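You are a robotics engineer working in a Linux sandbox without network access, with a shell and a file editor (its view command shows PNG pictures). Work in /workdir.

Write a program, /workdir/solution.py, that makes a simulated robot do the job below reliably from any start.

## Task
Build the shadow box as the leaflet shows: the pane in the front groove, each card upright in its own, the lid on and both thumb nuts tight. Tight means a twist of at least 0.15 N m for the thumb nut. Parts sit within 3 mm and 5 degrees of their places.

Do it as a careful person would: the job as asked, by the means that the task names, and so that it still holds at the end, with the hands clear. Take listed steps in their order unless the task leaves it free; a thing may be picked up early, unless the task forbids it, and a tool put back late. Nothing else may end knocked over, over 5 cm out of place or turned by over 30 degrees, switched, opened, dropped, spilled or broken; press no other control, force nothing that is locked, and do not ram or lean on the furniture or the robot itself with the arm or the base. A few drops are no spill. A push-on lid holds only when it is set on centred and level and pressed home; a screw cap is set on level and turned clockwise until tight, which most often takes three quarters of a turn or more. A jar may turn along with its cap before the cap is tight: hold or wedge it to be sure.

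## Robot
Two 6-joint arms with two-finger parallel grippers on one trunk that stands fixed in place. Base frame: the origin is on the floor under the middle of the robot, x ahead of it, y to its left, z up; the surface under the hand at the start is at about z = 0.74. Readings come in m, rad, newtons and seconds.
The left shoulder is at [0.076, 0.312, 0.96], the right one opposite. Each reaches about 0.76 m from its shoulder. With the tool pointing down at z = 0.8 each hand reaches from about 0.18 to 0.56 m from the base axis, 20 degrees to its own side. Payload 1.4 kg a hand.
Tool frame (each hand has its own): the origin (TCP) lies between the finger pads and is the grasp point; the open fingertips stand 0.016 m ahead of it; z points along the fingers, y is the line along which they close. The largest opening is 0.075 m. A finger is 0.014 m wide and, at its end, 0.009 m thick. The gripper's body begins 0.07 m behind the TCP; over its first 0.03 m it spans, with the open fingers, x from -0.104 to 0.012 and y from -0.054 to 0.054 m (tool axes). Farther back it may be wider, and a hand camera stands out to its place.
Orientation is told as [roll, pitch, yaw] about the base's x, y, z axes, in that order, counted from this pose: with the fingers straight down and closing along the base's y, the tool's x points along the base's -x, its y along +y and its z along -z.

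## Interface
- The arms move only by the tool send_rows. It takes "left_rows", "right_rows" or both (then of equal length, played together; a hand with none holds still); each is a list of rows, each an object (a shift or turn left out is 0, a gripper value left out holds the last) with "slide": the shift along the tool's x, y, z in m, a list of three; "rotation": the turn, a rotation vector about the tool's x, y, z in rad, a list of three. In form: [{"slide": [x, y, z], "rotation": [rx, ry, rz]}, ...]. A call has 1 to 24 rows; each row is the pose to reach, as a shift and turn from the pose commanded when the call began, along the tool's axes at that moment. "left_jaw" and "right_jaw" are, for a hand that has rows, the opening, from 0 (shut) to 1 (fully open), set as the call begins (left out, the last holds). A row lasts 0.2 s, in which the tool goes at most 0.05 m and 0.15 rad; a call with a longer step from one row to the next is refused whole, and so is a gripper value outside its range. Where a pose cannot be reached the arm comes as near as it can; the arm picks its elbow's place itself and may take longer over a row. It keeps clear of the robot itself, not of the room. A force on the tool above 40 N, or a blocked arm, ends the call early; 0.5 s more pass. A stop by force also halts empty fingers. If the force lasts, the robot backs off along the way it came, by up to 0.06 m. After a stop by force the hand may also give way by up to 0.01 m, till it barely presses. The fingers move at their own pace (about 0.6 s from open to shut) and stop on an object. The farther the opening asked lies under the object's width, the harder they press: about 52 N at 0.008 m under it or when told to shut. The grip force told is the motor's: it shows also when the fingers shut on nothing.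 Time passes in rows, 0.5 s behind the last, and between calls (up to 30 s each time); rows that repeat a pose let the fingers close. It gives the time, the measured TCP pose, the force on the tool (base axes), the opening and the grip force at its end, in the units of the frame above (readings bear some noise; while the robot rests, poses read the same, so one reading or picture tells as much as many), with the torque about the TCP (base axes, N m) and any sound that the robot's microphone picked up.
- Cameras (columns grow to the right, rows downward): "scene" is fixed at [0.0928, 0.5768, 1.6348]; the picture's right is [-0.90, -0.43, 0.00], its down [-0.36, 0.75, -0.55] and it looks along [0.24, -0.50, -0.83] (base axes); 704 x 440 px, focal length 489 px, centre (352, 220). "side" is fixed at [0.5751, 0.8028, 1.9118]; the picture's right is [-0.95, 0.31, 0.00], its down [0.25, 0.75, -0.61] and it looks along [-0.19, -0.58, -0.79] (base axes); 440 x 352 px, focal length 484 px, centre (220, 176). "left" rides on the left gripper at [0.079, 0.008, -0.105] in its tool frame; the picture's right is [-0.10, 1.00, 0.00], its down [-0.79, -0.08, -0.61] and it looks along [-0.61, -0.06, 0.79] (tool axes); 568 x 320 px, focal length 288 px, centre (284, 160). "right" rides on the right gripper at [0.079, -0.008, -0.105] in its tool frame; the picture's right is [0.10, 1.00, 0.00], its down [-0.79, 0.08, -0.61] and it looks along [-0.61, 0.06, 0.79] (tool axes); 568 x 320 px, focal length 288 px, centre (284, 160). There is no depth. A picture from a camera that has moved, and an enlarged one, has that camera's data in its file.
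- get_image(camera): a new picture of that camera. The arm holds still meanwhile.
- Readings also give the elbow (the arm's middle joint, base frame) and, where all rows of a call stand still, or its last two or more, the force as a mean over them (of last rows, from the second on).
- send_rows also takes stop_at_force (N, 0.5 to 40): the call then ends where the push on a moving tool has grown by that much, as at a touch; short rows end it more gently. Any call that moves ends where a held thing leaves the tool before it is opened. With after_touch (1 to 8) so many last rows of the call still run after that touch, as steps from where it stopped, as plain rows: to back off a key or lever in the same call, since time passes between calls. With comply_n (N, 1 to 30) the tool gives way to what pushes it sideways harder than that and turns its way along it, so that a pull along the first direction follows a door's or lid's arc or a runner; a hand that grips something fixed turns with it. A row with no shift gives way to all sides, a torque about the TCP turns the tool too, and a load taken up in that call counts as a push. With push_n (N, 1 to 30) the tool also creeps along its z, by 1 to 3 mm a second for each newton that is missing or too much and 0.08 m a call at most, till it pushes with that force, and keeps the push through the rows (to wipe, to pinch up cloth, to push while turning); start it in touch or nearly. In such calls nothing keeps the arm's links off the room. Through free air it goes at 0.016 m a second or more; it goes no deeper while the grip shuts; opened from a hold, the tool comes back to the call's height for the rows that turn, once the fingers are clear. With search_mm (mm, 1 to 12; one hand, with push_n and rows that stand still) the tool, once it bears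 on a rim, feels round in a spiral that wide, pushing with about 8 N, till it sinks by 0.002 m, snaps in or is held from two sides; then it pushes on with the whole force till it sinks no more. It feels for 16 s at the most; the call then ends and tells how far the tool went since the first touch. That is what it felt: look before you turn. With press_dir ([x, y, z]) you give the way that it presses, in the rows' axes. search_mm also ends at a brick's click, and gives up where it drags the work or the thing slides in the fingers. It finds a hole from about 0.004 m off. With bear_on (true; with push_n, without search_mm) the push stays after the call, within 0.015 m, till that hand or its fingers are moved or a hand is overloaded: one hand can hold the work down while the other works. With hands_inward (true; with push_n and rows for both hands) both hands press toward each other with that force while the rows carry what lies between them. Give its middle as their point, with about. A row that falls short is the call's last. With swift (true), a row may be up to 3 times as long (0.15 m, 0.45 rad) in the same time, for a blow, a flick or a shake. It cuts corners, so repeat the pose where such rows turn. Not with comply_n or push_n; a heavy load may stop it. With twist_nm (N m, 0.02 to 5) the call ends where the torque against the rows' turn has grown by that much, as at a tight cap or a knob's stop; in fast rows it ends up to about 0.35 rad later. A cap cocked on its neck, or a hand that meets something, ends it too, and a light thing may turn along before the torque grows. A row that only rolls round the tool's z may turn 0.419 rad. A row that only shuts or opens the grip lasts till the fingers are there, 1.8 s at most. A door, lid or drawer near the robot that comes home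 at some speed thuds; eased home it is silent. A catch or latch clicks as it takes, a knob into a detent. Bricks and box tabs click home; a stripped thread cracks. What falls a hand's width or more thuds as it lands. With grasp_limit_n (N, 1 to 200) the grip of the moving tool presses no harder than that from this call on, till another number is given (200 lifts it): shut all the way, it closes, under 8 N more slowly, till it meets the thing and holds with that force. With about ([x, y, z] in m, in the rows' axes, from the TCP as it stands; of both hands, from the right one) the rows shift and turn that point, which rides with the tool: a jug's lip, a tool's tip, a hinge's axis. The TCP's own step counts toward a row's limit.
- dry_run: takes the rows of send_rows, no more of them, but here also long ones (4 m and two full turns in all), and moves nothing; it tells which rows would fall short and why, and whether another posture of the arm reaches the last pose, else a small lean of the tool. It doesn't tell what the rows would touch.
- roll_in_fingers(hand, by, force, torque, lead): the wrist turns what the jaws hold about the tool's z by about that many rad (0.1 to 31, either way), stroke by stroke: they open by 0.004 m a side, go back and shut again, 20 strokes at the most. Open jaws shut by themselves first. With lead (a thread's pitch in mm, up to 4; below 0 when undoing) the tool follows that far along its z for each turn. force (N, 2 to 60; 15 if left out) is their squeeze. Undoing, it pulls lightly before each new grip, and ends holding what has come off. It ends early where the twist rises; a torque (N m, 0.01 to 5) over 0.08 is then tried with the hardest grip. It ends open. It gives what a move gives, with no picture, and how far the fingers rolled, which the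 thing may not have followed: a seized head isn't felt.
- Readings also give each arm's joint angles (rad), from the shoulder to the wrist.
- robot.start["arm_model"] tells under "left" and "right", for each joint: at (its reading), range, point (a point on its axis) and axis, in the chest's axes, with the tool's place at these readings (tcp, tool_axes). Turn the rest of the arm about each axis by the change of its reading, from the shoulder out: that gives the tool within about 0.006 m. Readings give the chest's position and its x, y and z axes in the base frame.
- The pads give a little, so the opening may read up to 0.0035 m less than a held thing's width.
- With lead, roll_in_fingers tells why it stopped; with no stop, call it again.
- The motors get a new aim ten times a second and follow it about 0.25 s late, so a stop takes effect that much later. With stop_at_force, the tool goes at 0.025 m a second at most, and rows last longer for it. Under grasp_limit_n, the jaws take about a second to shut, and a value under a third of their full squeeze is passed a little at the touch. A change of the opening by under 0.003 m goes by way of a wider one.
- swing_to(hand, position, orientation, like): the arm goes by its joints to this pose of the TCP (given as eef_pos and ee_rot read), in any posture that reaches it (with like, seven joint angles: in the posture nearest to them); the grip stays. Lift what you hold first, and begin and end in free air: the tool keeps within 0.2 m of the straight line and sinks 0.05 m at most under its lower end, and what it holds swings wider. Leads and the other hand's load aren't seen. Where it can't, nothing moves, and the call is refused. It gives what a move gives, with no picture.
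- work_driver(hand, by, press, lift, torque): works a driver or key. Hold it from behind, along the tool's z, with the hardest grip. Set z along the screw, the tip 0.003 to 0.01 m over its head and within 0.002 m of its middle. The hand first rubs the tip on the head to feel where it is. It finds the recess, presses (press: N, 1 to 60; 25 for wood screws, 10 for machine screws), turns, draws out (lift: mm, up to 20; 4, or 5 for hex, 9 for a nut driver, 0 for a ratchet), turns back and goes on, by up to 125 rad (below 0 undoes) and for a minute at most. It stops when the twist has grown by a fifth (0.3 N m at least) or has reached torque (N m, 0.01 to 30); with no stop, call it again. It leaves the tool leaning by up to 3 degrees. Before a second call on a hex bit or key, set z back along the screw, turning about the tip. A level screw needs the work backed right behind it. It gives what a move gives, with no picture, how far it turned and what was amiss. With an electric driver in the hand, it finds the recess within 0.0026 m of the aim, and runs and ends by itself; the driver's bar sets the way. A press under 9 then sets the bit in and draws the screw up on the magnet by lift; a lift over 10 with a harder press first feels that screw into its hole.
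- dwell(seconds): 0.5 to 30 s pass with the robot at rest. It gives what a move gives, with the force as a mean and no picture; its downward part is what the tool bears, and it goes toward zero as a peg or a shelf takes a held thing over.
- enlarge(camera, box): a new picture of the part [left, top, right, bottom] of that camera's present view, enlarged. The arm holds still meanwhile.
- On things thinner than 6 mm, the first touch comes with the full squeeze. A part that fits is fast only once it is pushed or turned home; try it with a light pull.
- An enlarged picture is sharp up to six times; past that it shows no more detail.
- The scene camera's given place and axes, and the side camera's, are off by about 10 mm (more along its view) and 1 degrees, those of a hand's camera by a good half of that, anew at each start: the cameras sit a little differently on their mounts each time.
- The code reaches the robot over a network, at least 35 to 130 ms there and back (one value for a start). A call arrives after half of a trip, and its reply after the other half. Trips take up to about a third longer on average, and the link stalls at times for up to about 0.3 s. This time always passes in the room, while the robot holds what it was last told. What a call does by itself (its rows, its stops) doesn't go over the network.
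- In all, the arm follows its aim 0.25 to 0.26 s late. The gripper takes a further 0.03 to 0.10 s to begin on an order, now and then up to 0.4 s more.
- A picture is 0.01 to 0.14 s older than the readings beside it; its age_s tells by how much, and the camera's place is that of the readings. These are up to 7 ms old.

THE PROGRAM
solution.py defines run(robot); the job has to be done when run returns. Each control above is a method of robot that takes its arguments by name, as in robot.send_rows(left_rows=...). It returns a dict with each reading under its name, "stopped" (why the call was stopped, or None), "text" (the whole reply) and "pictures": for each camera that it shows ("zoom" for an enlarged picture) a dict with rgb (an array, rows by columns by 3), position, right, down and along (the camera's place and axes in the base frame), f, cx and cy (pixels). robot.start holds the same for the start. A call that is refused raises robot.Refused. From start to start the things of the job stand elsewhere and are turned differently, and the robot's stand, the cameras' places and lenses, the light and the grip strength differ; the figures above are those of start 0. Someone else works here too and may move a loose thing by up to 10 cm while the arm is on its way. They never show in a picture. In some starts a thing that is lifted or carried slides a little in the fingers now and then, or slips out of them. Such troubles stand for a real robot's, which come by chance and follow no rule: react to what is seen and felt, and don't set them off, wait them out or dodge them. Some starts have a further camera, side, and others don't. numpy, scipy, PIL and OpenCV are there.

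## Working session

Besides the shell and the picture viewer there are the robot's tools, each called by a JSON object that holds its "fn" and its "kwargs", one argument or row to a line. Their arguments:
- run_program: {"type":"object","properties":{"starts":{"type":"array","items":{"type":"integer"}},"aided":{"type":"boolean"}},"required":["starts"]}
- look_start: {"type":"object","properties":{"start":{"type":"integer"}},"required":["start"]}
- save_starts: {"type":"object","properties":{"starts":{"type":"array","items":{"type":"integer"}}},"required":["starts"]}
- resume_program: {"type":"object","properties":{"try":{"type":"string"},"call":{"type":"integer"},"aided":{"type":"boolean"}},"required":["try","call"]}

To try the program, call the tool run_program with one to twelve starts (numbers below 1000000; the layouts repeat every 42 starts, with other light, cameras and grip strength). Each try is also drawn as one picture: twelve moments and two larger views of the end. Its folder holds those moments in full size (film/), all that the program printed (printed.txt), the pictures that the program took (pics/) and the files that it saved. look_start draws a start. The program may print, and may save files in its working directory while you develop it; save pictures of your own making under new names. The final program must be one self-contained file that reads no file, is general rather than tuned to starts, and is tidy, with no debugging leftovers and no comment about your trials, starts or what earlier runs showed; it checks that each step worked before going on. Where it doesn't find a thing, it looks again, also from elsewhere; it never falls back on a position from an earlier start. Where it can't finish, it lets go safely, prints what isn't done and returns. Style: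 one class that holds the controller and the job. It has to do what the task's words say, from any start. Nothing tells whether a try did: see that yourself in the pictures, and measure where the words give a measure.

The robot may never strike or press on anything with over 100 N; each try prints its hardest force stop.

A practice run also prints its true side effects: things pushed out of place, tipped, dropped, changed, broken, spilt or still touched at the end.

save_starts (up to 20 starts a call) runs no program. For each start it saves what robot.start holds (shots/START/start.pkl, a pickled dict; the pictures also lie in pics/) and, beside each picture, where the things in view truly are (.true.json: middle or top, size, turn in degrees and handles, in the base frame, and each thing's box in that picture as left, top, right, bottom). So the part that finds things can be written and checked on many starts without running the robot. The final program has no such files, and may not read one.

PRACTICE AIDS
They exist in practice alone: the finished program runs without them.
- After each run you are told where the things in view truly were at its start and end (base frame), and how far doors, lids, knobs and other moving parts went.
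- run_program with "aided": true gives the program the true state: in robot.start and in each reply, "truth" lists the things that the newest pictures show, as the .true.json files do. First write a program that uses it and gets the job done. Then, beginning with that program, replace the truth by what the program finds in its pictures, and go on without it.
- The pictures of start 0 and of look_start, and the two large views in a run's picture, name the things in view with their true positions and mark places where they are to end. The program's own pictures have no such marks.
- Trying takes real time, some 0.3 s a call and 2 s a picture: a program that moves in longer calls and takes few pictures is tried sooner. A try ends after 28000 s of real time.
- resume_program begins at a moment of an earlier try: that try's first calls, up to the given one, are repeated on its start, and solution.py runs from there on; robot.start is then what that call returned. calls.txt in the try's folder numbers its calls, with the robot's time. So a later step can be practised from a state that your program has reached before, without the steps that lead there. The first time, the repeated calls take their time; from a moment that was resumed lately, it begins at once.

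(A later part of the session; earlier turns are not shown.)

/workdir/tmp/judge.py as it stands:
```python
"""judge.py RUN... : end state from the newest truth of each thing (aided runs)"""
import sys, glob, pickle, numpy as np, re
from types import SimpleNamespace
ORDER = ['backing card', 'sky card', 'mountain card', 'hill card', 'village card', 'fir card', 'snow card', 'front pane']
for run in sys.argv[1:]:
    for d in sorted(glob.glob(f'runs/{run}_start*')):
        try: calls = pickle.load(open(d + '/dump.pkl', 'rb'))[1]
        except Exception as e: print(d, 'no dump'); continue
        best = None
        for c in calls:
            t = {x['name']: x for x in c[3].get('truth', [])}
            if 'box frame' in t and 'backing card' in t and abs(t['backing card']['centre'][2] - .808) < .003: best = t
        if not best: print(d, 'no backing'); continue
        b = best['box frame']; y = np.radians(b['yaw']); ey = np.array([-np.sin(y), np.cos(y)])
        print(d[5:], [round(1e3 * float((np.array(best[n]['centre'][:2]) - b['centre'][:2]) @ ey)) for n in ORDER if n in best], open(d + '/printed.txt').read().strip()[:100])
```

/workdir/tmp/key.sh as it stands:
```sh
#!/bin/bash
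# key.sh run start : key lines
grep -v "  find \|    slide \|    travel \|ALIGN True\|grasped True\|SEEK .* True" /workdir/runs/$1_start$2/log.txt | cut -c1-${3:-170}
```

{"fn": "run_program", "kwargs": {
  "starts": [347,339,364,338,336,341,343,345,350,353,357,366],
  "aided": true
}}

```text
start 347: the program ran to its end; ended at 1374 s after 741 calls; force stops 0; side effects: none; picture: runs/041_start347/film.png
truly, at the start (base frame, m): box frame middle [0.472, 0.048, 0.808], turned 174.0 degrees; front pane middle [0.395, -0.215, 0.796], turned -64.0 degrees; snow card middle [0.482, 0.246, 0.796], turned -94.0 degrees; fir card middle [0.439, -0.194, 0.796], turned -64.0 degrees; village card middle [0.434, 0.249, 0.796], turned -94.0 degrees; hill card middle [0.482, -0.174, 0.796], turned -64.0 degrees; mountain card middle [0.53, 0.243, 0.796], turned -94.0 degrees; sky card middle [0.525, -0.153, 0.796], turned -64.0 degrees; backing card middle [0.578, 0.24, 0.796], turned -94.0 degrees; frame lid middle [0.285, 0.159, 0.753], turned -83.0 degrees; thumb nut middle [0.311, -0.068, 0.747], turned -23.0 degrees; thumb nut middle [0.246, -0.256, 0.747], turned 83.0 degrees; ribbon reel middle [0.335, 0.555, 0.749], turned -80.0 degrees; red mailer right inner wall middle [0.343, 0.685, 0.741], turned to -0.0 degrees (shut 90.0, open 0.0); card holder middle [0.46, -0.184, 0.754], turned -64.0 degrees; red mailer right wall top middle [0.343, 0.715, 0.741], turned to -0.0 degrees (shut 90.0, open 0.0)
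truly, at the end (base frame, m): box frame middle [0.426, 0.025, 0.808], turned -90.0 degrees; front pane middle [0.384, 0.026, 0.808], turned 90.0 degrees; snow card middle [0.396, 0.025, 0.808], turned -90.0 degrees; fir card middle [0.408, 0.025, 0.808], turned 90.0 degrees; village card middle [0.42, 0.024, 0.808], turned -90.0 degrees; hill card middle [0.432, 0.025, 0.808], turned -90.0 degrees; mountain card middle [0.444, 0.026, 0.808], turned -90.0 degrees; sky card middle [0.455, 0.026, 0.808], turned 90.0 degrees; backing card middle [0.468, 0.025, 0.808], turned -90.0 degrees; frame lid middle [0.426, 0.025, 0.872], turned -90.0 degrees; thumb nut middle [0.425, 0.105, 0.874], turned -60.0 degrees; thumb nut middle [0.426, -0.055, 0.874], turned 116.0 degrees; card holder middle [0.469, 0.247, 0.754], turned -80.0 degrees
truly, parts that move: red mailer right inner wall turns from 90 (shut) to 0 (open) degrees: -0 at the start, -0 to -0 on the way, -0 at the end; red mailer right wall top turns from 90 (shut) to 0 (open) degrees: -0 at the start, -0 to -0 on the way, -0 at the end

start 339: the program ran to its end; ended at 1348 s after 778 calls; force stops 0; side effects: none; picture: runs/041_start339/film.png
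truly, at the start (base frame, m): box frame middle [0.556, -0.142, 0.808], turned -8.0 degrees; front pane middle [0.412, -0.344, 0.796], turned -106.0 degrees; snow card middle [0.488, 0.087, 0.796], turned -86.0 degrees; fir card middle [0.458, -0.357, 0.796], turned -106.0 degrees; village card middle [0.44, 0.083, 0.796], turned -86.0 degrees; hill card middle [0.504, -0.371, 0.796], turned -106.0 degrees; mountain card middle [0.536, 0.09, 0.796], turned -86.0 degrees; sky card middle [0.55, -0.384, 0.796], turned -106.0 degrees; backing card middle [0.584, 0.093, 0.796], turned -86.0 degrees; frame lid middle [0.339, 0.089, 0.753], turned -91.0 degrees; thumb nut middle [0.372, -0.177, 0.747], turned 91.0 degrees; thumb nut middle [0.35, -0.292, 0.747], turned 100.0 degrees; ribbon reel middle [0.385, 0.455, 0.749], turned -80.0 degrees; red mailer right inner wall middle [0.393, 0.585, 0.741], turned to -0.0 degrees (shut 90.0, open 0.0); red mailer right wall top middle [0.393, 0.615, 0.741], turned to -0.0 degrees (shut 90.0, open 0.0); red mailer right front ear middle [0.315, 0.655, 0.741], turned to -0.0 degrees (shut 90.0, open 0.0)
truly, at the end (base frame, m): box frame middle [0.46, -0.136, 0.808], turned -44.0 degrees; front pane middle [0.431, -0.166, 0.808], turned 136.0 degrees; snow card middle [0.44, -0.157, 0.808], turned -44.0 degrees; fir card middle [0.448, -0.149, 0.808], turned 136.0 degrees; village card middle [0.455, -0.139, 0.808], turned -44.0 degrees; hill card middle [0.464, -0.132, 0.808], turned 136.0 degrees; mountain card middle [0.473, -0.123, 0.808], turned -44.0 degrees; sky card middle [0.481, -0.115, 0.808], turned 136.0 degrees; backing card middle [0.49, -0.106, 0.808], turned -44.0 degrees; frame lid middle [0.46, -0.136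, 0.872], turned -44.0 degrees; thumb nut middle [0.402, -0.08, 0.874], turned -99.0 degrees; thumb nut middle [0.517, -0.191, 0.874], turned -176.0 degrees; card holder middle [0.509, 0.09, 0.754], turned -63.0 degrees; ribbon reel middle [0.385, 0.455, 0.749], turned -80.0 degrees
truly, parts that move: red mailer right inner wall turns from 90 (shut) to 0 (open) degrees: -0 at the start, -0 to -0 on the way, -0 at the end; red mailer right wall top turns from 90 (shut) to 0 (open) degrees: -0 at the start, -0 to -0 on the way, -0 at the end; red mailer right front ear turns from 90 (shut) to 0 (open) degrees: -0 at the start, -0 to -0 on the way, -0 at the end

start 364: the program ran to its end; ended at 1308 s after 709 calls; force stops 0; side effects: none; picture: runs/041_start364/film.png
truly, at the start (base frame, m): box frame middle [0.506, -0.072, 0.808], turned -17.0 degrees; front pane middle [0.436, -0.348, 0.796], turned -73.0 degrees; snow card middle [0.5, 0.193, 0.796], turned -73.0 degrees; fir card middle [0.482, -0.334, 0.796], turned -73.0 degrees; village card middle [0.454, 0.179, 0.796], turned -73.0 degrees; hill card middle [0.528, -0.321, 0.796], turned -73.0 degrees; mountain card middle [0.546, 0.206, 0.796], turned -73.0 degrees; sky card middle [0.574, -0.307, 0.796], turned -73.0 degrees; backing card middle [0.592, 0.22, 0.796], turned -73.0 degrees; frame lid middle [0.33, 0.155, 0.753], turned -93.0 degrees; thumb nut middle [0.361, -0.109, 0.747], turned 122.0 degrees; thumb nut middle [0.309, -0.325, 0.747], turned 54.0 degrees; ribbon reel middle [0.385, 0.505, 0.749], turned -80.0 degrees; red mailer right inner wall middle [0.393, 0.635, 0.741], turned to -0.0 degrees (shut 90.0, open 0.0); red mailer right wall top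 middle [0.393, 0.665, 0.741], turned to -0.0 degrees (shut 90.0, open 0.0); red mailer right front ear middle [0.315, 0.705, 0.741], turned to -0.0 degrees (shut 90.0, open 0.0)
truly, at the end (base frame, m): box frame middle [0.468, 0.0, 0.808], turned -84.0 degrees; front pane middle [0.427, -0.004, 0.808], turned 97.0 degrees; snow card middle [0.439, -0.004, 0.808], turned -84.0 degrees; fir card middle [0.451, -0.003, 0.808], turned 97.0 degrees; village card middle [0.463, -0.001, 0.808], turned -84.0 degrees; hill card middle [0.474, 0.001, 0.808], turned 96.0 degrees; mountain card middle [0.486, 0.001, 0.808], turned -83.0 degrees; sky card middle [0.498, 0.002, 0.808], turned 97.0 degrees; backing card middle [0.51, 0.005, 0.808], turned -83.0 degrees; frame lid middle [0.469, 0.001, 0.872], turned -84.0 degrees; thumb nut middle [0.459, 0.079, 0.874], turned 162.0 degrees; thumb nut middle [0.477, -0.08, 0.874], turned 146.0 degrees; card holder middle [0.523, 0.199, 0.754], turned -73.0 degrees; ribbon reel middle [0.385, 0.505, 0.749], turned -80.0 degrees
truly, parts that move: red mailer right inner wall turns from 90 (shut) to 0 (open) degrees: -0 at the start, -0 to -0 on the way, -0 at the end; red mailer right wall top turns from 90 (shut) to 0 (open) degrees: -0 at the start, -0 to -0 on the way, -0 at the end; red mailer right front ear turns from 90 (shut) to 0 (open) degrees: -0 at the start, -0 to -0 on the way, -0 at the end

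start 338: the program ran to its end; ended at 1144 s after 595 calls; force stops 0; side effects: none; picture: runs/041_start338/film.png
truly, at the start (base frame, m): box frame middle [0.364, -0.155, 0.808], turned 22.0 degrees; front pane middle [0.457, -0.336, 0.796], turned -81.0 degrees; snow card middle [0.504, 0.058, 0.796], turned -79.0 degrees; fir card middle [0.505, -0.328, 0.796], turned -81.0 degrees; village card middle [0.457, 0.049, 0.796], turned -79.0 degrees; hill card middle [0.552, -0.321, 0.796], turned -81.0 degrees; mountain card middle [0.552, 0.067, 0.796], turned -79.0 degrees; sky card middle [0.6, -0.314, 0.796], turned -81.0 degrees; backing card middle [0.599, 0.075, 0.796], turned -79.0 degrees; frame lid middle [0.34, 0.058, 0.753], turned -100.0 degrees; thumb nut middle [0.336, -0.347, 0.747], turned 162.0 degrees; thumb nut middle [0.358, -0.438, 0.747], turned 98.0 degrees; ribbon reel middle [0.385, 0.405, 0.749], turned -80.0 degrees; red mailer right inner wall middle [0.393, 0.535, 0.741], turned to -0.0 degrees (shut 90.0, open 0.0); red mailer right wall top middle [0.393, 0.565, 0.741], turned to -0.0 degrees (shut 90.0, open 0.0); red mailer right front ear middle [0.315, 0.604, 0.741], turned to -0.0 degrees (shut 90.0, open 0.0)
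truly, at the end (base frame, m): box frame middle [0.363, -0.166, 0.808], turned 89.0 degrees; front pane middle [0.404, -0.168, 0.808], turned -91.0 degrees; snow card middle [0.392, -0.167, 0.808], turned -91.0 degrees; fir card middle [0.381, -0.167, 0.808], turned -91.0 degrees; village card middle [0.368, -0.167, 0.808], turned -91.0 degrees; hill card middle [0.357, -0.166, 0.808], turned 89.0 degrees; mountain card middle [0.345, -0.167, 0.808], turned -91.0 degrees; sky card middle [0.333, -0.165, 0.808], turned 89.0 degrees; backing card middle [0.321, -0.166, 0.808], turned -91.0 degrees; frame lid middle [0.362, -0.166, 0.872], turned -91.0 degrees; thumb nut middle [0.361, -0.246, 0.874], turned 79.0 degrees; thumb nut middle [0.364, -0.086, 0.874], turned 40.0 degrees; card holder middle [0.526, 0.062, 0.754], turned -79.0 degrees
truly, parts that move: red mailer right inner wall turns from 90 (shut) to 0 (open) degrees: -0 at the start, -0 to -0 on the way, -0 at the end; red mailer right wall top turns from 90 (shut) to 0 (open) degrees: -0 at the start, -0 to -0 on the way, -0 at the end; red mailer right front ear turns from 90 (shut) to 0 (open) degrees: -0 at the start, -0 to -0 on the way, -0 at the end

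start 336: the program ran to its end; ended at 1382 s after 861 calls; force stops 0; side effects: none; picture: runs/041_start336/film.png
truly, at the start (base frame, m): box frame middle [0.474, 0.015, 0.808], turned 128.0 degrees; front pane middle [0.363, -0.227, 0.796], turned -91.0 degrees; snow card middle [0.453, 0.22, 0.796], turned -87.0 degrees; fir card middle [0.411, -0.227, 0.796], turned -91.0 degrees; village card middle [0.405, 0.217, 0.796], turned -87.0 degrees; hill card middle [0.459, -0.228, 0.796], turned -91.0 degrees; mountain card middle [0.501, 0.222, 0.796], turned -87.0 degrees; sky card middle [0.507, -0.229, 0.796], turned -91.0 degrees; backing card middle [0.549, 0.225, 0.796], turned -87.0 degrees; frame lid middle [0.288, 0.184, 0.753], turned -95.0 degrees; thumb nut middle [0.337, -0.088, 0.747], turned 95.0 degrees; thumb nut middle [0.305, -0.281, 0.747], turned -4.0 degrees; card holder middle [0.435, -0.228, 0.754], turned -91.0 degrees; card holder middle [0.477, 0.221, 0.754], turned -87.0 degrees
truly, at the end (base frame, m): box frame middle [0.462, 0.026, 0.808], turned 111.0 degrees; front pane middle [0.502, 0.04, 0.808], turned -69.0 degrees; snow card middle [0.491, 0.036, 0.808], turned -69.0 degrees; fir card middle [0.479, 0.033, 0.808], turned -69.0 degrees; village card middle [0.468, 0.027, 0.808], turned -69.0 degrees; hill card middle [0.457, 0.023, 0.808], turned -69.0 degrees; mountain card middle [0.445, 0.019, 0.808], turned -69.0 degrees; sky card middle [0.434, 0.015, 0.808], turned -69.0 degrees; backing card middle [0.423, 0.011, 0.808], turned -69.0 degrees; frame lid middle [0.462, 0.026, 0.872], turned -69.0 degrees; thumb nut middle [0.434, 0.1, 0.874], turned -141.0 degrees; thumb nut middle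 [0.49, -0.049, 0.874], turned -160.0 degrees; card holder middle [0.477, 0.221, 0.754], turned -87.0 degrees; ribbon reel middle [0.335, 0.555, 0.749], turned -80.0 degrees

start 341: the program ran to its end; ended at 493 s after 293 calls; force stops 0; side effects: none; picture: runs/041_start341/film.png
truly, at the start (base frame, m): box frame middle [0.413, -0.094, 0.808], turned -140.0 degrees; front pane middle [0.484, -0.356, 0.796], turned -67.0 degrees; snow card middle [0.546, 0.093, 0.796], turned -96.0 degrees; fir card middle [0.528, -0.338, 0.796], turned -67.0 degrees; village card middle [0.498, 0.097, 0.796], turned -96.0 degrees; hill card middle [0.573, -0.319, 0.796], turned -67.0 degrees; mountain card middle [0.593, 0.088, 0.796], turned -96.0 degrees; sky card middle [0.617, -0.3, 0.796], turned -67.0 degrees; backing card middle [0.641, 0.083, 0.796], turned -96.0 degrees; frame lid middle [0.382, 0.156, 0.753], turned 93.0 degrees; thumb nut middle [0.347, -0.298, 0.747], turned 48.0 degrees; thumb nut middle [0.307, -0.389, 0.747], turned 126.0 degrees; ribbon reel middle [0.385, 0.455, 0.749], turned -80.0 degrees; red mailer right inner wall middle [0.393, 0.585, 0.741], turned to -0.0 degrees (shut 90.0, open 0.0); red mailer right wall top middle [0.393, 0.615, 0.741], turned to -0.0 degrees (shut 90.0, open 0.0); red mailer right front ear middle [0.315, 0.655, 0.741], turned to -0.0 degrees (shut 90.0, open 0.0)
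truly, at the end (base frame, m): box frame middle [0.395, -0.107, 0.808], turned -147.0 degrees; front pane middle [0.436, -0.38, 0.745], turned -66.0 degrees; snow card middle [0.378, -0.082, 0.808], turned -147.0 degrees; fir card middle [0.386, -0.091, 0.808], turned 33.0 degrees; village card middle [0.392, -0.102, 0.808], turned -147.0 degrees; hill card middle [0.399, -0.112, 0.808], turned 33.0 degrees; mountain card middle [0.405, -0.122, 0.808], turned -147.0 degrees; sky card middle [0.411, -0.132, 0.808], turned 33.0 degrees; backing card middle [0.417, -0.143, 0.808], turned -147.0 degrees; frame lid middle [0.382, 0.156, 0.753], turned 93.0 degrees; thumb nut middle [0.347, -0.298, 0.747], turned 48.0 degrees; thumb nut middle [0.307, -0.389, 0.747], turned 126.0 degrees
truly, parts that move: red mailer right inner wall turns from 90 (shut) to 0 (open) degrees: -0 at the start, -0 to -0 on the way, -0 at the end; red mailer right wall top turns from 90 (shut) to 0 (open) degrees: -0 at the start, -0 to -0 on the way, -0 at the end; red mailer right front ear turns from 90 (shut) to 0 (open) degrees: -0 at the start, -0 to -0 on the way, -0 at the end
Stopped: the pane has fallen. Not done: pane, lid, first nut, second nut.

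start 343: the program ran to its end; ended at 1165 s after 614 calls; force stops 0; side effects: none; picture: runs/041_start343/film.png
truly, at the start (base frame, m): box frame middle [0.414, -0.076, 0.808], turned 107.0 degrees; front pane middle [0.434, -0.308, 0.796], turned -96.0 degrees; snow card middle [0.496, 0.207, 0.796], turned -64.0 degrees; fir card middle [0.481, -0.313, 0.796], turned -96.0 degrees; village card middle [0.453, 0.186, 0.796], turned -64.0 degrees; hill card middle [0.529, -0.318, 0.796], turned -96.0 degrees; mountain card middle [0.539, 0.228, 0.796], turned -64.0 degrees; sky card middle [0.577, -0.323, 0.796], turned -96.0 degrees; backing card middle [0.582, 0.249, 0.796], turned -64.0 degrees; frame lid middle [0.337, 0.138, 0.753], turned -90.0 degrees; thumb nut middle [0.3, -0.231, 0.747], turned 54.0 degrees; thumb nut middle [0.367, -0.268, 0.747], turned 70.0 degrees; ribbon reel middle [0.385, 0.505, 0.749], turned -80.0 degrees; red mailer right inner wall middle [0.393, 0.635, 0.741], turned to -0.0 degrees (shut 90.0, open 0.0); red mailer right wall top middle [0.393, 0.665, 0.741], turned to -0.0 degrees (shut 90.0, open 0.0); red mailer right front ear middle [0.315, 0.704, 0.741], turned to -0.0 degrees (shut 90.0, open 0.0)
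truly, at the end (base frame, m): box frame middle [0.378, -0.076, 0.808], turned 88.0 degrees; front pane middle [0.419, -0.077, 0.808], turned -92.0 degrees; snow card middle [0.408, -0.078, 0.808], turned -92.0 degrees; fir card middle [0.396, -0.076, 0.808], turned -92.0 degrees; village card middle [0.384, -0.077, 0.808], turned -92.0 degrees; hill card middle [0.372, -0.076, 0.808], turned -92.0 degrees; mountain card middle [0.36, -0.076, 0.808], turned -92.0 degrees; sky card middle [0.348, -0.075, 0.808], turned -92.0 degrees; backing card middle [0.336, -0.075, 0.808], turned -92.0 degrees; frame lid middle [0.379, -0.076, 0.872], turned -92.0 degrees; thumb nut middle [0.38, 0.003, 0.874], turned -4.0 degrees; thumb nut middle [0.375, -0.156, 0.874], turned 29.0 degrees; card holder middle [0.517, 0.217, 0.754], turned -64.0 degrees; ribbon reel middle [0.385, 0.505, 0.749], turned -80.0 degrees
truly, parts that move: red mailer right inner wall turns from 90 (shut) to 0 (open) degrees: -0 at the start, -0 to -0 on the way, -0 at the end; red mailer right wall top turns from 90 (shut) to 0 (open) degrees: -0 at the start, -0 to -0 on the way, -0 at the end; red mailer right front ear turns from 90 (shut) to 0 (open) degrees: -0 at the start, -0 to -0 on the way, -0 at the end

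start 345: the program ran to its end; ended at 1216 s after 641 calls; force stops 0; side effects: none; picture: runs/041_start345/film.png
truly, at the start (base frame, m): box frame middle [0.363, -0.102, 0.808], turned 6.0 degrees; front pane middle [0.436, -0.293, 0.796], turned -113.0 degrees; snow card middle [0.502, 0.087, 0.796], turned -62.0 degrees; fir card middle [0.48, -0.312, 0.796], turned -113.0 degrees; village card middle [0.459, 0.064, 0.796], turned -62.0 degrees; hill card middle [0.525, -0.33, 0.796], turned -113.0 degrees; mountain card middle [0.544, 0.109, 0.796], turned -62.0 degrees; sky card middle [0.569, -0.349, 0.796], turned -113.0 degrees; backing card middle [0.586, 0.132, 0.796], turned -62.0 degrees; frame lid middle [0.339, 0.139, 0.753], turned 91.0 degrees; thumb nut middle [0.344, -0.25, 0.747], turned 107.0 degrees; thumb nut middle [0.289, -0.243, 0.747], turned -73.0 degrees; ribbon reel middle [0.385, 0.505, 0.749], turned -80.0 degrees; red mailer right inner wall middle [0.393, 0.635, 0.741], turned to -0.0 degrees (shut 90.0, open 0.0); card holder middle [0.502, -0.321, 0.754], turned -113.0 degrees; red mailer right wall top middle [0.393, 0.665, 0.741], turned to -0.0 degrees (shut 90.0, open 0.0)
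truly, at the end (base frame, m): box frame middle [0.361, -0.062, 0.808], turned -74.0 degrees; front pane middle [0.321, -0.075, 0.808], turned -74.0 degrees; snow card middle [0.331, -0.07, 0.808], turned -74.0 degrees; fir card middle [0.343, -0.067, 0.808], turned -74.0 degrees; village card middle [0.354, -0.064, 0.808], turned -74.0 degrees; hill card middle [0.366, -0.061, 0.808], turned -74.0 degrees; mountain card middle [0.378, -0.058, 0.808], turned -74.0 degrees; sky card middle [0.389, -0.054, 0.808], turned -74.0 degrees; backing card middle [0.401, -0.052, 0.808], turned -74.0 degrees; frame lid middle [0.361, -0.062, 0.872], turned 106.0 degrees; thumb nut middle [0.339, 0.014, 0.874], turned -150.0 degrees; thumb nut middle [0.383, -0.139, 0.874], turned -13.0 degrees; ribbon reel middle [0.385, 0.505, 0.749], turned -80.0 degrees; card holder middle [0.522, 0.097, 0.754], turned -62.0 degrees
truly, parts that move: red mailer right inner wall turns from 90 (shut) to 0 (open) degrees: -0 at the start, -0 to -0 on the way, -0 at the end; red mailer right wall top turns from 90 (shut) to 0 (open) degrees: -0 at the start, -0 to -0 on the way, -0 at the end

start 350: the program ran to its end; ended at 1286 s after 717 calls; force stops 0; side effects: none; picture: runs/041_start350/film.png
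truly, at the start (base frame, m): box frame middle [0.307, -0.121, 0.808], turned -174.0 degrees; front pane middle [0.326, -0.322, 0.796], turned -75.0 degrees; snow card middle [0.401, 0.145, 0.796], turned -64.0 degrees; fir card middle [0.372, -0.309, 0.796], turned -75.0 degrees; village card middle [0.358, 0.125, 0.796], turned -64.0 degrees; hill card middle [0.418, -0.297, 0.796], turned -75.0 degrees; mountain card middle [0.444, 0.166, 0.796], turned -64.0 degrees; sky card middle [0.465, -0.285, 0.796], turned -75.0 degrees; backing card middle [0.488, 0.187, 0.796], turned -64.0 degrees; frame lid middle [0.239, 0.156, 0.753], turned -88.0 degrees; thumb nut middle [0.188, -0.315, 0.747], turned -5.0 degrees; thumb nut middle [0.24, -0.353, 0.747], turned 78.0 degrees; card holder middle [0.395, -0.303, 0.754], turned -75.0 degrees; card holder middle [0.423, 0.156, 0.754], turned -64.0 degrees; shadow box leaflet middle [0.696, -0.176, 0.873], turned -95.0 degrees
truly, at the end (base frame, m): box frame middle [0.317, -0.027, 0.808], turned 179.0 degrees; front pane middle [0.319, 0.015, 0.808], turned -1.0 degrees; snow card middle [0.317, 0.003, 0.808], turned -1.0 degrees; fir card middle [0.318, -0.009, 0.808], turned -1.0 degrees; village card middle [0.317, -0.021, 0.808], turned -1.0 degrees; hill card middle [0.318, -0.033, 0.808], turned -1.0 degrees; mountain card middle [0.318, -0.045, 0.808], turned -1.0 degrees; sky card middle [0.317, -0.057, 0.808], turned -1.0 degrees; backing card middle [0.317, -0.069, 0.808], turned -1.0 degrees; frame lid middle [0.318, -0.026, 0.872], turned 179.0 degrees; thumb nut middle [0.237, -0.025, 0.874], turned -54.0 degrees; thumb nut middle [0.397, -0.029, 0.874], turned 115.0 degrees; card holder middle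 [0.395, -0.303, 0.754], turned -75.0 degrees; ribbon reel middle [0.285, 0.455, 0.749], turned -80.0 degrees; card holder middle [0.424, 0.156, 0.754], turned -65.0 degrees
truly, parts that move: red mailer right inner wall turns from 90 (shut) to 0 (open) degrees: -0 at the start, -0 to -0 on the way, -0 at the end

start 353: the program ran to its end; ended at 1240 s after 604 calls; force stops 0; side effects: none; picture: runs/041_start353/film.png
truly, at the start (base frame, m): box frame middle [0.315, -0.08, 0.808], turned -15.0 degrees; front pane middle [0.397, -0.25, 0.796], turned -97.0 degrees; snow card middle [0.458, 0.183, 0.796], turned -112.0 degrees; fir card middle [0.444, -0.256, 0.796], turned -97.0 degrees; village card middle [0.413, 0.201, 0.796], turned -112.0 degrees; hill card middle [0.492, -0.262, 0.796], turned -97.0 degrees; mountain card middle [0.502, 0.165, 0.796], turned -112.0 degrees; sky card middle [0.54, -0.268, 0.796], turned -97.0 degrees; backing card middle [0.547, 0.147, 0.796], turned -112.0 degrees; frame lid middle [0.259, 0.195, 0.753], turned -66.0 degrees; thumb nut middle [0.26, -0.188, 0.747], turned -169.0 degrees; thumb nut middle [0.23, -0.326, 0.747], turned 127.0 degrees; ribbon reel middle [0.285, 0.505, 0.749], turned -80.0 degrees; red mailer right inner wall middle [0.293, 0.635, 0.741], turned to -0.0 degrees (shut 90.0, open 0.0); card holder middle [0.468, -0.259, 0.754], turned -97.0 degrees; red mailer right wall top middle [0.293, 0.665, 0.741], turned to -0.0 degrees (shut 90.0, open 0.0)
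truly, at the end (base frame, m): box frame middle [0.332, -0.082, 0.808], turned -31.0 degrees; front pane middle [0.311, -0.118, 0.808], turned -31.0 degrees; snow card middle [0.318, -0.109, 0.808], turned 149.0 degrees; fir card middle [0.324, -0.098, 0.808], turned -30.0 degrees; village card middle [0.329, -0.088, 0.808], turned 149.0 degrees; hill card middle [0.335, -0.077, 0.808], turned -31.0 degrees; mountain card middle [0.342, -0.068, 0.808], turned -30.0 degrees; sky card middle [0.348, -0.056, 0.808], turned 149.0 degrees; backing card middle [0.354, -0.046, 0.808], turned 150.0 degrees; frame lid middle [0.332, -0.083, 0.872], turned -31.0 degrees; thumb nut middle [0.401, -0.123, 0.874], turned -66.0 degrees; thumb nut middle [0.264, -0.042, 0.874], turned -103.0 degrees; card holder middle [0.481, 0.174, 0.754], turned -112.0 degrees; ribbon reel middle [0.285, 0.505, 0.749], turned -80.0 degrees; card holder middle [0.467, -0.259, 0.754], turned -97.0 degrees; red mailer right inner wall middle [0.293, 0.635, 0.741], turned to -0.0 degrees (shut 90.0, open 0.0)
truly, parts that move: red mailer right inner wall turns from 90 (shut) to 0 (open) degrees: -0 at the start, -0 to -0 on the way, -0 at the end; red mailer right wall top turns from 90 (shut) to 0 (open) degrees: -0 at the start, -0 to -0 on the way, -0 at the end; red mailer right outer wall turns from 90 (shut) to 0 (open) degrees: -0 at the start, -0 to -0 on the way, -0 at the end

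start 357: the program ran to its end; ended at 1183 s after 609 calls; force stops 0; side effects: none; picture: runs/041_start357/film.png
truly, at the start (base frame, m): box frame middle [0.413, -0.077, 0.808], turned 146.0 degrees; front pane middle [0.368, -0.265, 0.796], turned -88.0 degrees; snow card middle [0.409, 0.133, 0.796], turned -83.0 degrees; fir card middle [0.416, -0.263, 0.796], turned -88.0 degrees; village card middle [0.361, 0.127, 0.796], turned -83.0 degrees; hill card middle [0.463, -0.262, 0.796], turned -88.0 degrees; mountain card middle [0.456, 0.139, 0.796], turned -83.0 degrees; sky card middle [0.511, -0.26, 0.796], turned -88.0 degrees; backing card middle [0.504, 0.145, 0.796], turned -83.0 degrees; frame lid middle [0.255, 0.15, 0.753], turned -84.0 degrees; thumb nut middle [0.225, -0.138, 0.747], turned 24.0 degrees; thumb nut middle [0.279, -0.347, 0.747], turned 127.0 degrees; ribbon reel middle [0.285, 0.505, 0.749], turned -80.0 degrees; card holder middle [0.439, -0.262, 0.754], turned -88.0 degrees; red mailer right inner wall middle [0.293, 0.635, 0.741], turned to -0.0 degrees (shut 90.0, open 0.0); red mailer right wall top middle [0.293, 0.665, 0.741], turned to -0.0 degrees (shut 90.0, open 0.0)
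truly, at the end (base frame, m): box frame middle [0.372, -0.073, 0.808], turned -30.0 degrees; front pane middle [0.351, -0.109, 0.808], turned -30.0 degrees; snow card middle [0.357, -0.099, 0.808], turned 150.0 degrees; fir card middle [0.363, -0.089, 0.808], turned 150.0 degrees; village card middle [0.368, -0.079, 0.808], turned 150.0 degrees; hill card middle [0.374, -0.068, 0.808], turned 150.0 degrees; mountain card middle [0.381, -0.058, 0.808], turned -30.0 degrees; sky card middle [0.386, -0.046, 0.808], turned -30.0 degrees; backing card middle [0.393, -0.037, 0.808], turned -30.0 degrees; frame lid middle [0.372, -0.074, 0.872], turned -30.0 degrees; thumb nut middle [0.302, -0.033, 0.874], turned 148.0 degrees; thumb nut middle [0.441, -0.113, 0.874], turned 152.0 degrees; card holder middle [0.436, -0.264, 0.754], turned -86.0 degrees
truly, parts that move: red mailer right inner wall turns from 90 (shut) to 0 (open) degrees: -0 at the start, -0 to -0 on the way, -0 at the end; red mailer right wall top turns from 90 (shut) to 0 (open) degrees: -0 at the start, -0 to -0 on the way, -0 at the end

start 366: the program ran to its end; ended at 1142 s after 583 calls; force stops 0; side effects: none; picture: runs/041_start366/film.png
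truly, at the start (base frame, m): box frame middle [0.444, -0.036, 0.808], turned 175.0 degrees; front pane middle [0.328, -0.195, 0.796], turned -119.0 degrees; snow card middle [0.427, 0.142, 0.796], turned -86.0 degrees; fir card middle [0.37, -0.219, 0.796], turned -119.0 degrees; village card middle [0.379, 0.138, 0.796], turned -86.0 degrees; hill card middle [0.412, -0.242, 0.796], turned -119.0 degrees; mountain card middle [0.475, 0.145, 0.796], turned -86.0 degrees; sky card middle [0.454, -0.265, 0.796], turned -119.0 degrees; backing card middle [0.523, 0.148, 0.796], turned -86.0 degrees; frame lid middle [0.247, 0.198, 0.753], turned -106.0 degrees; thumb nut middle [0.239, -0.194, 0.747], turned -68.0 degrees; thumb nut middle [0.248, -0.279, 0.747], turned -55.0 degrees; ribbon reel middle [0.285, 0.505, 0.749], turned -80.0 degrees; red mailer right inner wall middle [0.293, 0.635, 0.741], turned to -0.0 degrees (shut 90.0, open 0.0); card holder middle [0.391, -0.23, 0.754], turned -119.0 degrees; red mailer right wall top middle [0.293, 0.665, 0.741], turned to -0.0 degrees (shut 90.0, open 0.0)
truly, at the end (base frame, m): box frame middle [0.304, -0.01, 0.808], turned 106.0 degrees; front pane middle [0.345, 0.001, 0.808], turned -74.0 degrees; snow card middle [0.333, -0.002, 0.808], turned -74.0 degrees; fir card middle [0.321, -0.004, 0.808], turned -74.0 degrees; village card middle [0.31, -0.008, 0.808], turned -74.0 degrees; hill card middle [0.298, -0.011, 0.808], turned -74.0 degrees; mountain card middle [0.287, -0.015, 0.808], turned -74.0 degrees; sky card middle [0.276, -0.018, 0.808], turned -74.0 degrees; backing card middle [0.264, -0.022, 0.808], turned -74.0 degrees; frame lid middle [0.303, -0.011, 0.872], turned 106.0 degrees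; thumb nut middle [0.326, -0.087, 0.874], turned 88.0 degrees; thumb nut middle [0.282, 0.067, 0.874], turned -18.0 degrees; card holder middle [0.451, 0.143, 0.754], turned -86.0 degrees
truly, parts that move: red mailer right inner wall turns from 90 (shut) to 0 (open) degrees: -0 at the start, -0 to -0 on the way, -0 at the end; red mailer right wall top turns from 90 (shut) to 0 (open) degrees: -0 at the start, -0 to -0 on the way, -0 at the end
```

```bash
cd /workdir && python tmp/judge.py 041; python tmp/st.py 041; tmp/key.sh 041 341 | tail -30; tail -25 runs/041_start341/log.txt | cut -c1-200
```

```text
041_start336 [42, 30, 18, 6, -6, -18, -31, -42] 
041_start338 [42, 30, 18, 6, -5, -18, -29, -41] 
041_start339 [42, 30, 18, 6, -6, -18, -29, -42] 
041_start341 [42, 30, 18, 6, -6, -18, -30, 251] Stopped: the pane has fallen. Not done: pane, lid, first nut, second nut.
041_start343 [42, 30, 18, 6, -6, -18, -30, -41] 
041_start345 [41, 29, 17, 5, -7, -19, -31, -42] 
041_start347 [42, 29, 18, 6, -6, -18, -30, -42] 
041_start350 [42, 30, 18, 6, -6, -18, -30, -42] 
041_start353 [42, 31, 17, 6, -7, -18, -30, -42] 
041_start357 [42, 30, 17, 5, -7, -18, -30, -42] 
041_start364 [42, 30, 18, 6, -5, -17, -29, -41] 
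041_start366 [42, 29, 18, 6, -6, -18, -30, -42] 
041 backing   n  50 fail  0 rms [0.6 0.6 0.6] max [1.3 1.5 1.6] held share [0.48 0.63 0.73] far box [0.61 0.65 0.74]
041 sky       n  51 fail  0 rms [0.7 0.6 0.4] max [1.4 1.4 1.1] held share [0.38 0.51 0.57] far box [0.63 0.68 0.77]
041 mountain  n  48 fail  0 rms [0.6 0.6 0.5] max [1.2 1.2 1.1] held share [0.49 0.52 0.57] far box [0.43 0.53 0.65]
041 hill      n  50 fail  0 rms [0.6 0.5 0.5] max [1.9 1.5 1.9] held share [0.46 0.51 0.54] far box [0.47 0.57 0.7 ]
041 village   n  49 fail  0 rms [0.6 0.5 0.5] max [1.2 1.2 1.1] held share [0.39 0.42 0.47] far box [0.38 0.53 0.65]
041 fir       n  48 fail  0 rms [0.6 0.6 0.6] max [1.4 1.4 1.7] held share [0.39 0.42 0.48] far box [0.43 0.5  0.68]
041 snow      n  50 fail  0 rms [1.7 0.7 0.6] max [11.   1.8  1.2] held share [0.33 0.44 0.54] far box [0.46 0.58 0.67]
041 pane      n  45 fail  0 rms [0.5 0.7 1.3] max [2.2 2.5 3.4] held share [0.34 0.4  0.49] far box [0.37 0.56 0.67]
041 lid       n  34 fail  0 rms [0.7 0.9 0.8] max [2.  2.6 2.3] held share [0.4  0.46 0.57] far box [0.5  0.52 0.64]
041 nut       n  95 fail  0 rms [0.9 1.1 0.6] max [2.3 2.5 1.4] held share [0.43 0.54 0.67] far box [0.46 0.59 0.64]
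103   190s ==  before sky real 683s cpu 114s
103   190s GRASP sky right [-11 0 98] tilt -42
132   233s   INSPECT sky [0.3 -0.1 0.6] true [-0.2 0.3 0.0] yaw 33.0 tilt 0 box [0.395, -0.107] -147.0
132   233s ==  before mountain real 766s cpu 127s
132   233s GRASP mountain right [11 -0 98] tilt -42
162   278s   INSPECT mountain [0.9 -0.2 -0.0] true [-0.2 0.0 0.0] yaw -147.0 tilt 0 box [0.395, -0.107] -147.0
162   278s ==  before hill real 850s cpu 143s
162   278s GRASP hill right [-28 0 102] tilt -10
189   322s   INSPECT hill [0.8 0.4 0.5] true [0.6 -0.4 0.0] yaw 33.0 tilt 0 box [0.395, -0.107] -147.0
189   322s ==  before village real 938s cpu 158s
189   322s GRASP village right [33 -0 100] tilt -30
218   371s   INSPECT village [0.9 0.6 0.6] true [-0.2 0.2 0.0] yaw -147.0 tilt 0 box [0.395, -0.107] -147.0
218   371s ==  before fir real 1052s cpu 178s
218   371s GRASP fir right [-3 0 102] tilt -10
246   422s   INSPECT fir [0.7 0.5 0.6] true [1.2 0.3 0.0] yaw 33.0 tilt 0 box [0.395, -0.107] -147.0
246   422s ==  before snow real 1178s cpu 200s
246   422s GRASP snow right [33 -0 100] tilt -30
248   427s   grasped False w 27.7
248   427s GRASP snow right [11 -0 98] tilt -42
250   428s   grasped False w 27.7
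250   428s GRASP snow right [33 -0 100] tilt -30
279   467s   INSPECT snow [0.5 -0.4 -0.2] true [0.6 -0.2 0.0] yaw -147.0 tilt 0 box [0.395, -0.107] -147.0
279   467s ==  before pane real 1269s cpu 215s
279   467s GRASP pane right [-3 0 102] tilt -10
285   480s   ! send_rows | stopped in row 9 (right hand): the held thing left the tool; the commanded pose is now the measured one
285   480s SLIPPED ['pane']
285   480s ==  slipped real 1277s cpu 215s
286   480s [{'name': 'front pane', 'centre': [0.436, -0.38, 0.745], 'size': [0.14, 0.003, 0.1], 'yaw': -66.0, 'tilt': 94, 'foot_top_z': [0.74, 0.75]}]
293   493s DONE ['backing', 'sky', 'mountain', 'hill', 'village', 'fir', 'snow']
293   493s end real 1296s cpu 218s
279   467s   find box [279] share 0.58 n 708 [0.0 1.0 1.3][0.0 -0.1 -0.2] 0.5s
279   467s   find snow [279, 278] share 0.48 n 268 [0.3 0.2 -0.3][0.5 -0.1 0.1] 0.1s
279   467s   find snow [279, 278] share 0.48 n 270 [0.3 0.2 -0.3][0.5 -0.1 0.1] 0.2s
279   467s   find snow [279, 278] share 0.26 n 154 [1.2 0.3 8.9][0.1 0.0 0.1] 0.2s
279   467s   find snow [279, 278] share 0.21 n 123 [-0.2 0.5 12.7][-0.0 0.9 -0.1] 0.2s
279   467s   INSPECT snow [0.5 -0.4 -0.2] true [0.6 -0.2 0.0] yaw -147.0 tilt 0 box [0.395, -0.107] -147.0
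279   467s ==  before pane real 1269s cpu 215s
279   467s GRASP pane right [-3 0 102] tilt -10
280   473s     travel r [0.471 -0.369 0.903] left [-3.4 0.4 1.0] room 0.47 free 40 w 27.6
281   473s   find pane holder [281] share 0.90 n 344 [0.3 -0.4 0.1][0.1 -0.2 0.1] 0.1s
282   475s     slide r [-3.9 0.1 -30.0] left [-0.7 -0.2 0.3][0.0 -0.2 0.4] F [1.8 -1.0 1.0] w 27.6
283   477s     slide r [0.1 -0.7 -24.1] left [-0.9 1.0 -0.6][-0.1 0.3 0.2] F [0.6 0.4 0.4] w 27.6
284   478s   grasped True w 1.5
285   480s   ! send_rows | stopped in row 9 (right hand): the held thing left the tool; the commanded pose is now the measured one
285   480s SLIPPED ['pane']
285   480s ==  slipped real 1277s cpu 215s
286   480s [{'name': 'front pane', 'centre': [0.436, -0.38, 0.745], 'size': [0.14, 0.003, 0.1], 'yaw': -66.0, 'tilt': 94, 'foot_top_z': [0.74, 0.75]}]
288   483s     slide r [0.0 0.0 30.0] left [-1.1 -1.3 0.7][0.5 0.3 0.0] F [-4.4 1.1 -2.0] w 15.8
289   487s     travel r [0.458 -0.344 0.909] left [-0.7 1.6 -2.7] room 0.36 free 52 w 75.2
291   488s   find pane holder [291] share 0.76 n 456 [-0.3 0.3 -1.3][0.6 0.2 0.2] 0.1s
291   488s   find pane [291] share 0.05 n 10 [0.3 -0.1 1.4][-0.3 1.1 0.0] 0.1s
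292   490s     travel l [0.378 0.207 1.140] left [1.5 -0.1 1.6] room 0.54 free 100 w 75.2
293   493s     travel r [0.383 -0.314 1.224] left [0.8 -1.1 4.7] room 0.54 free 100 w 75.2
293   493s DONE ['backing', 'sky', 'mountain', 'hill', 'village', 'fir', 'snow']
293   493s end real 1296s cpu 218s
```

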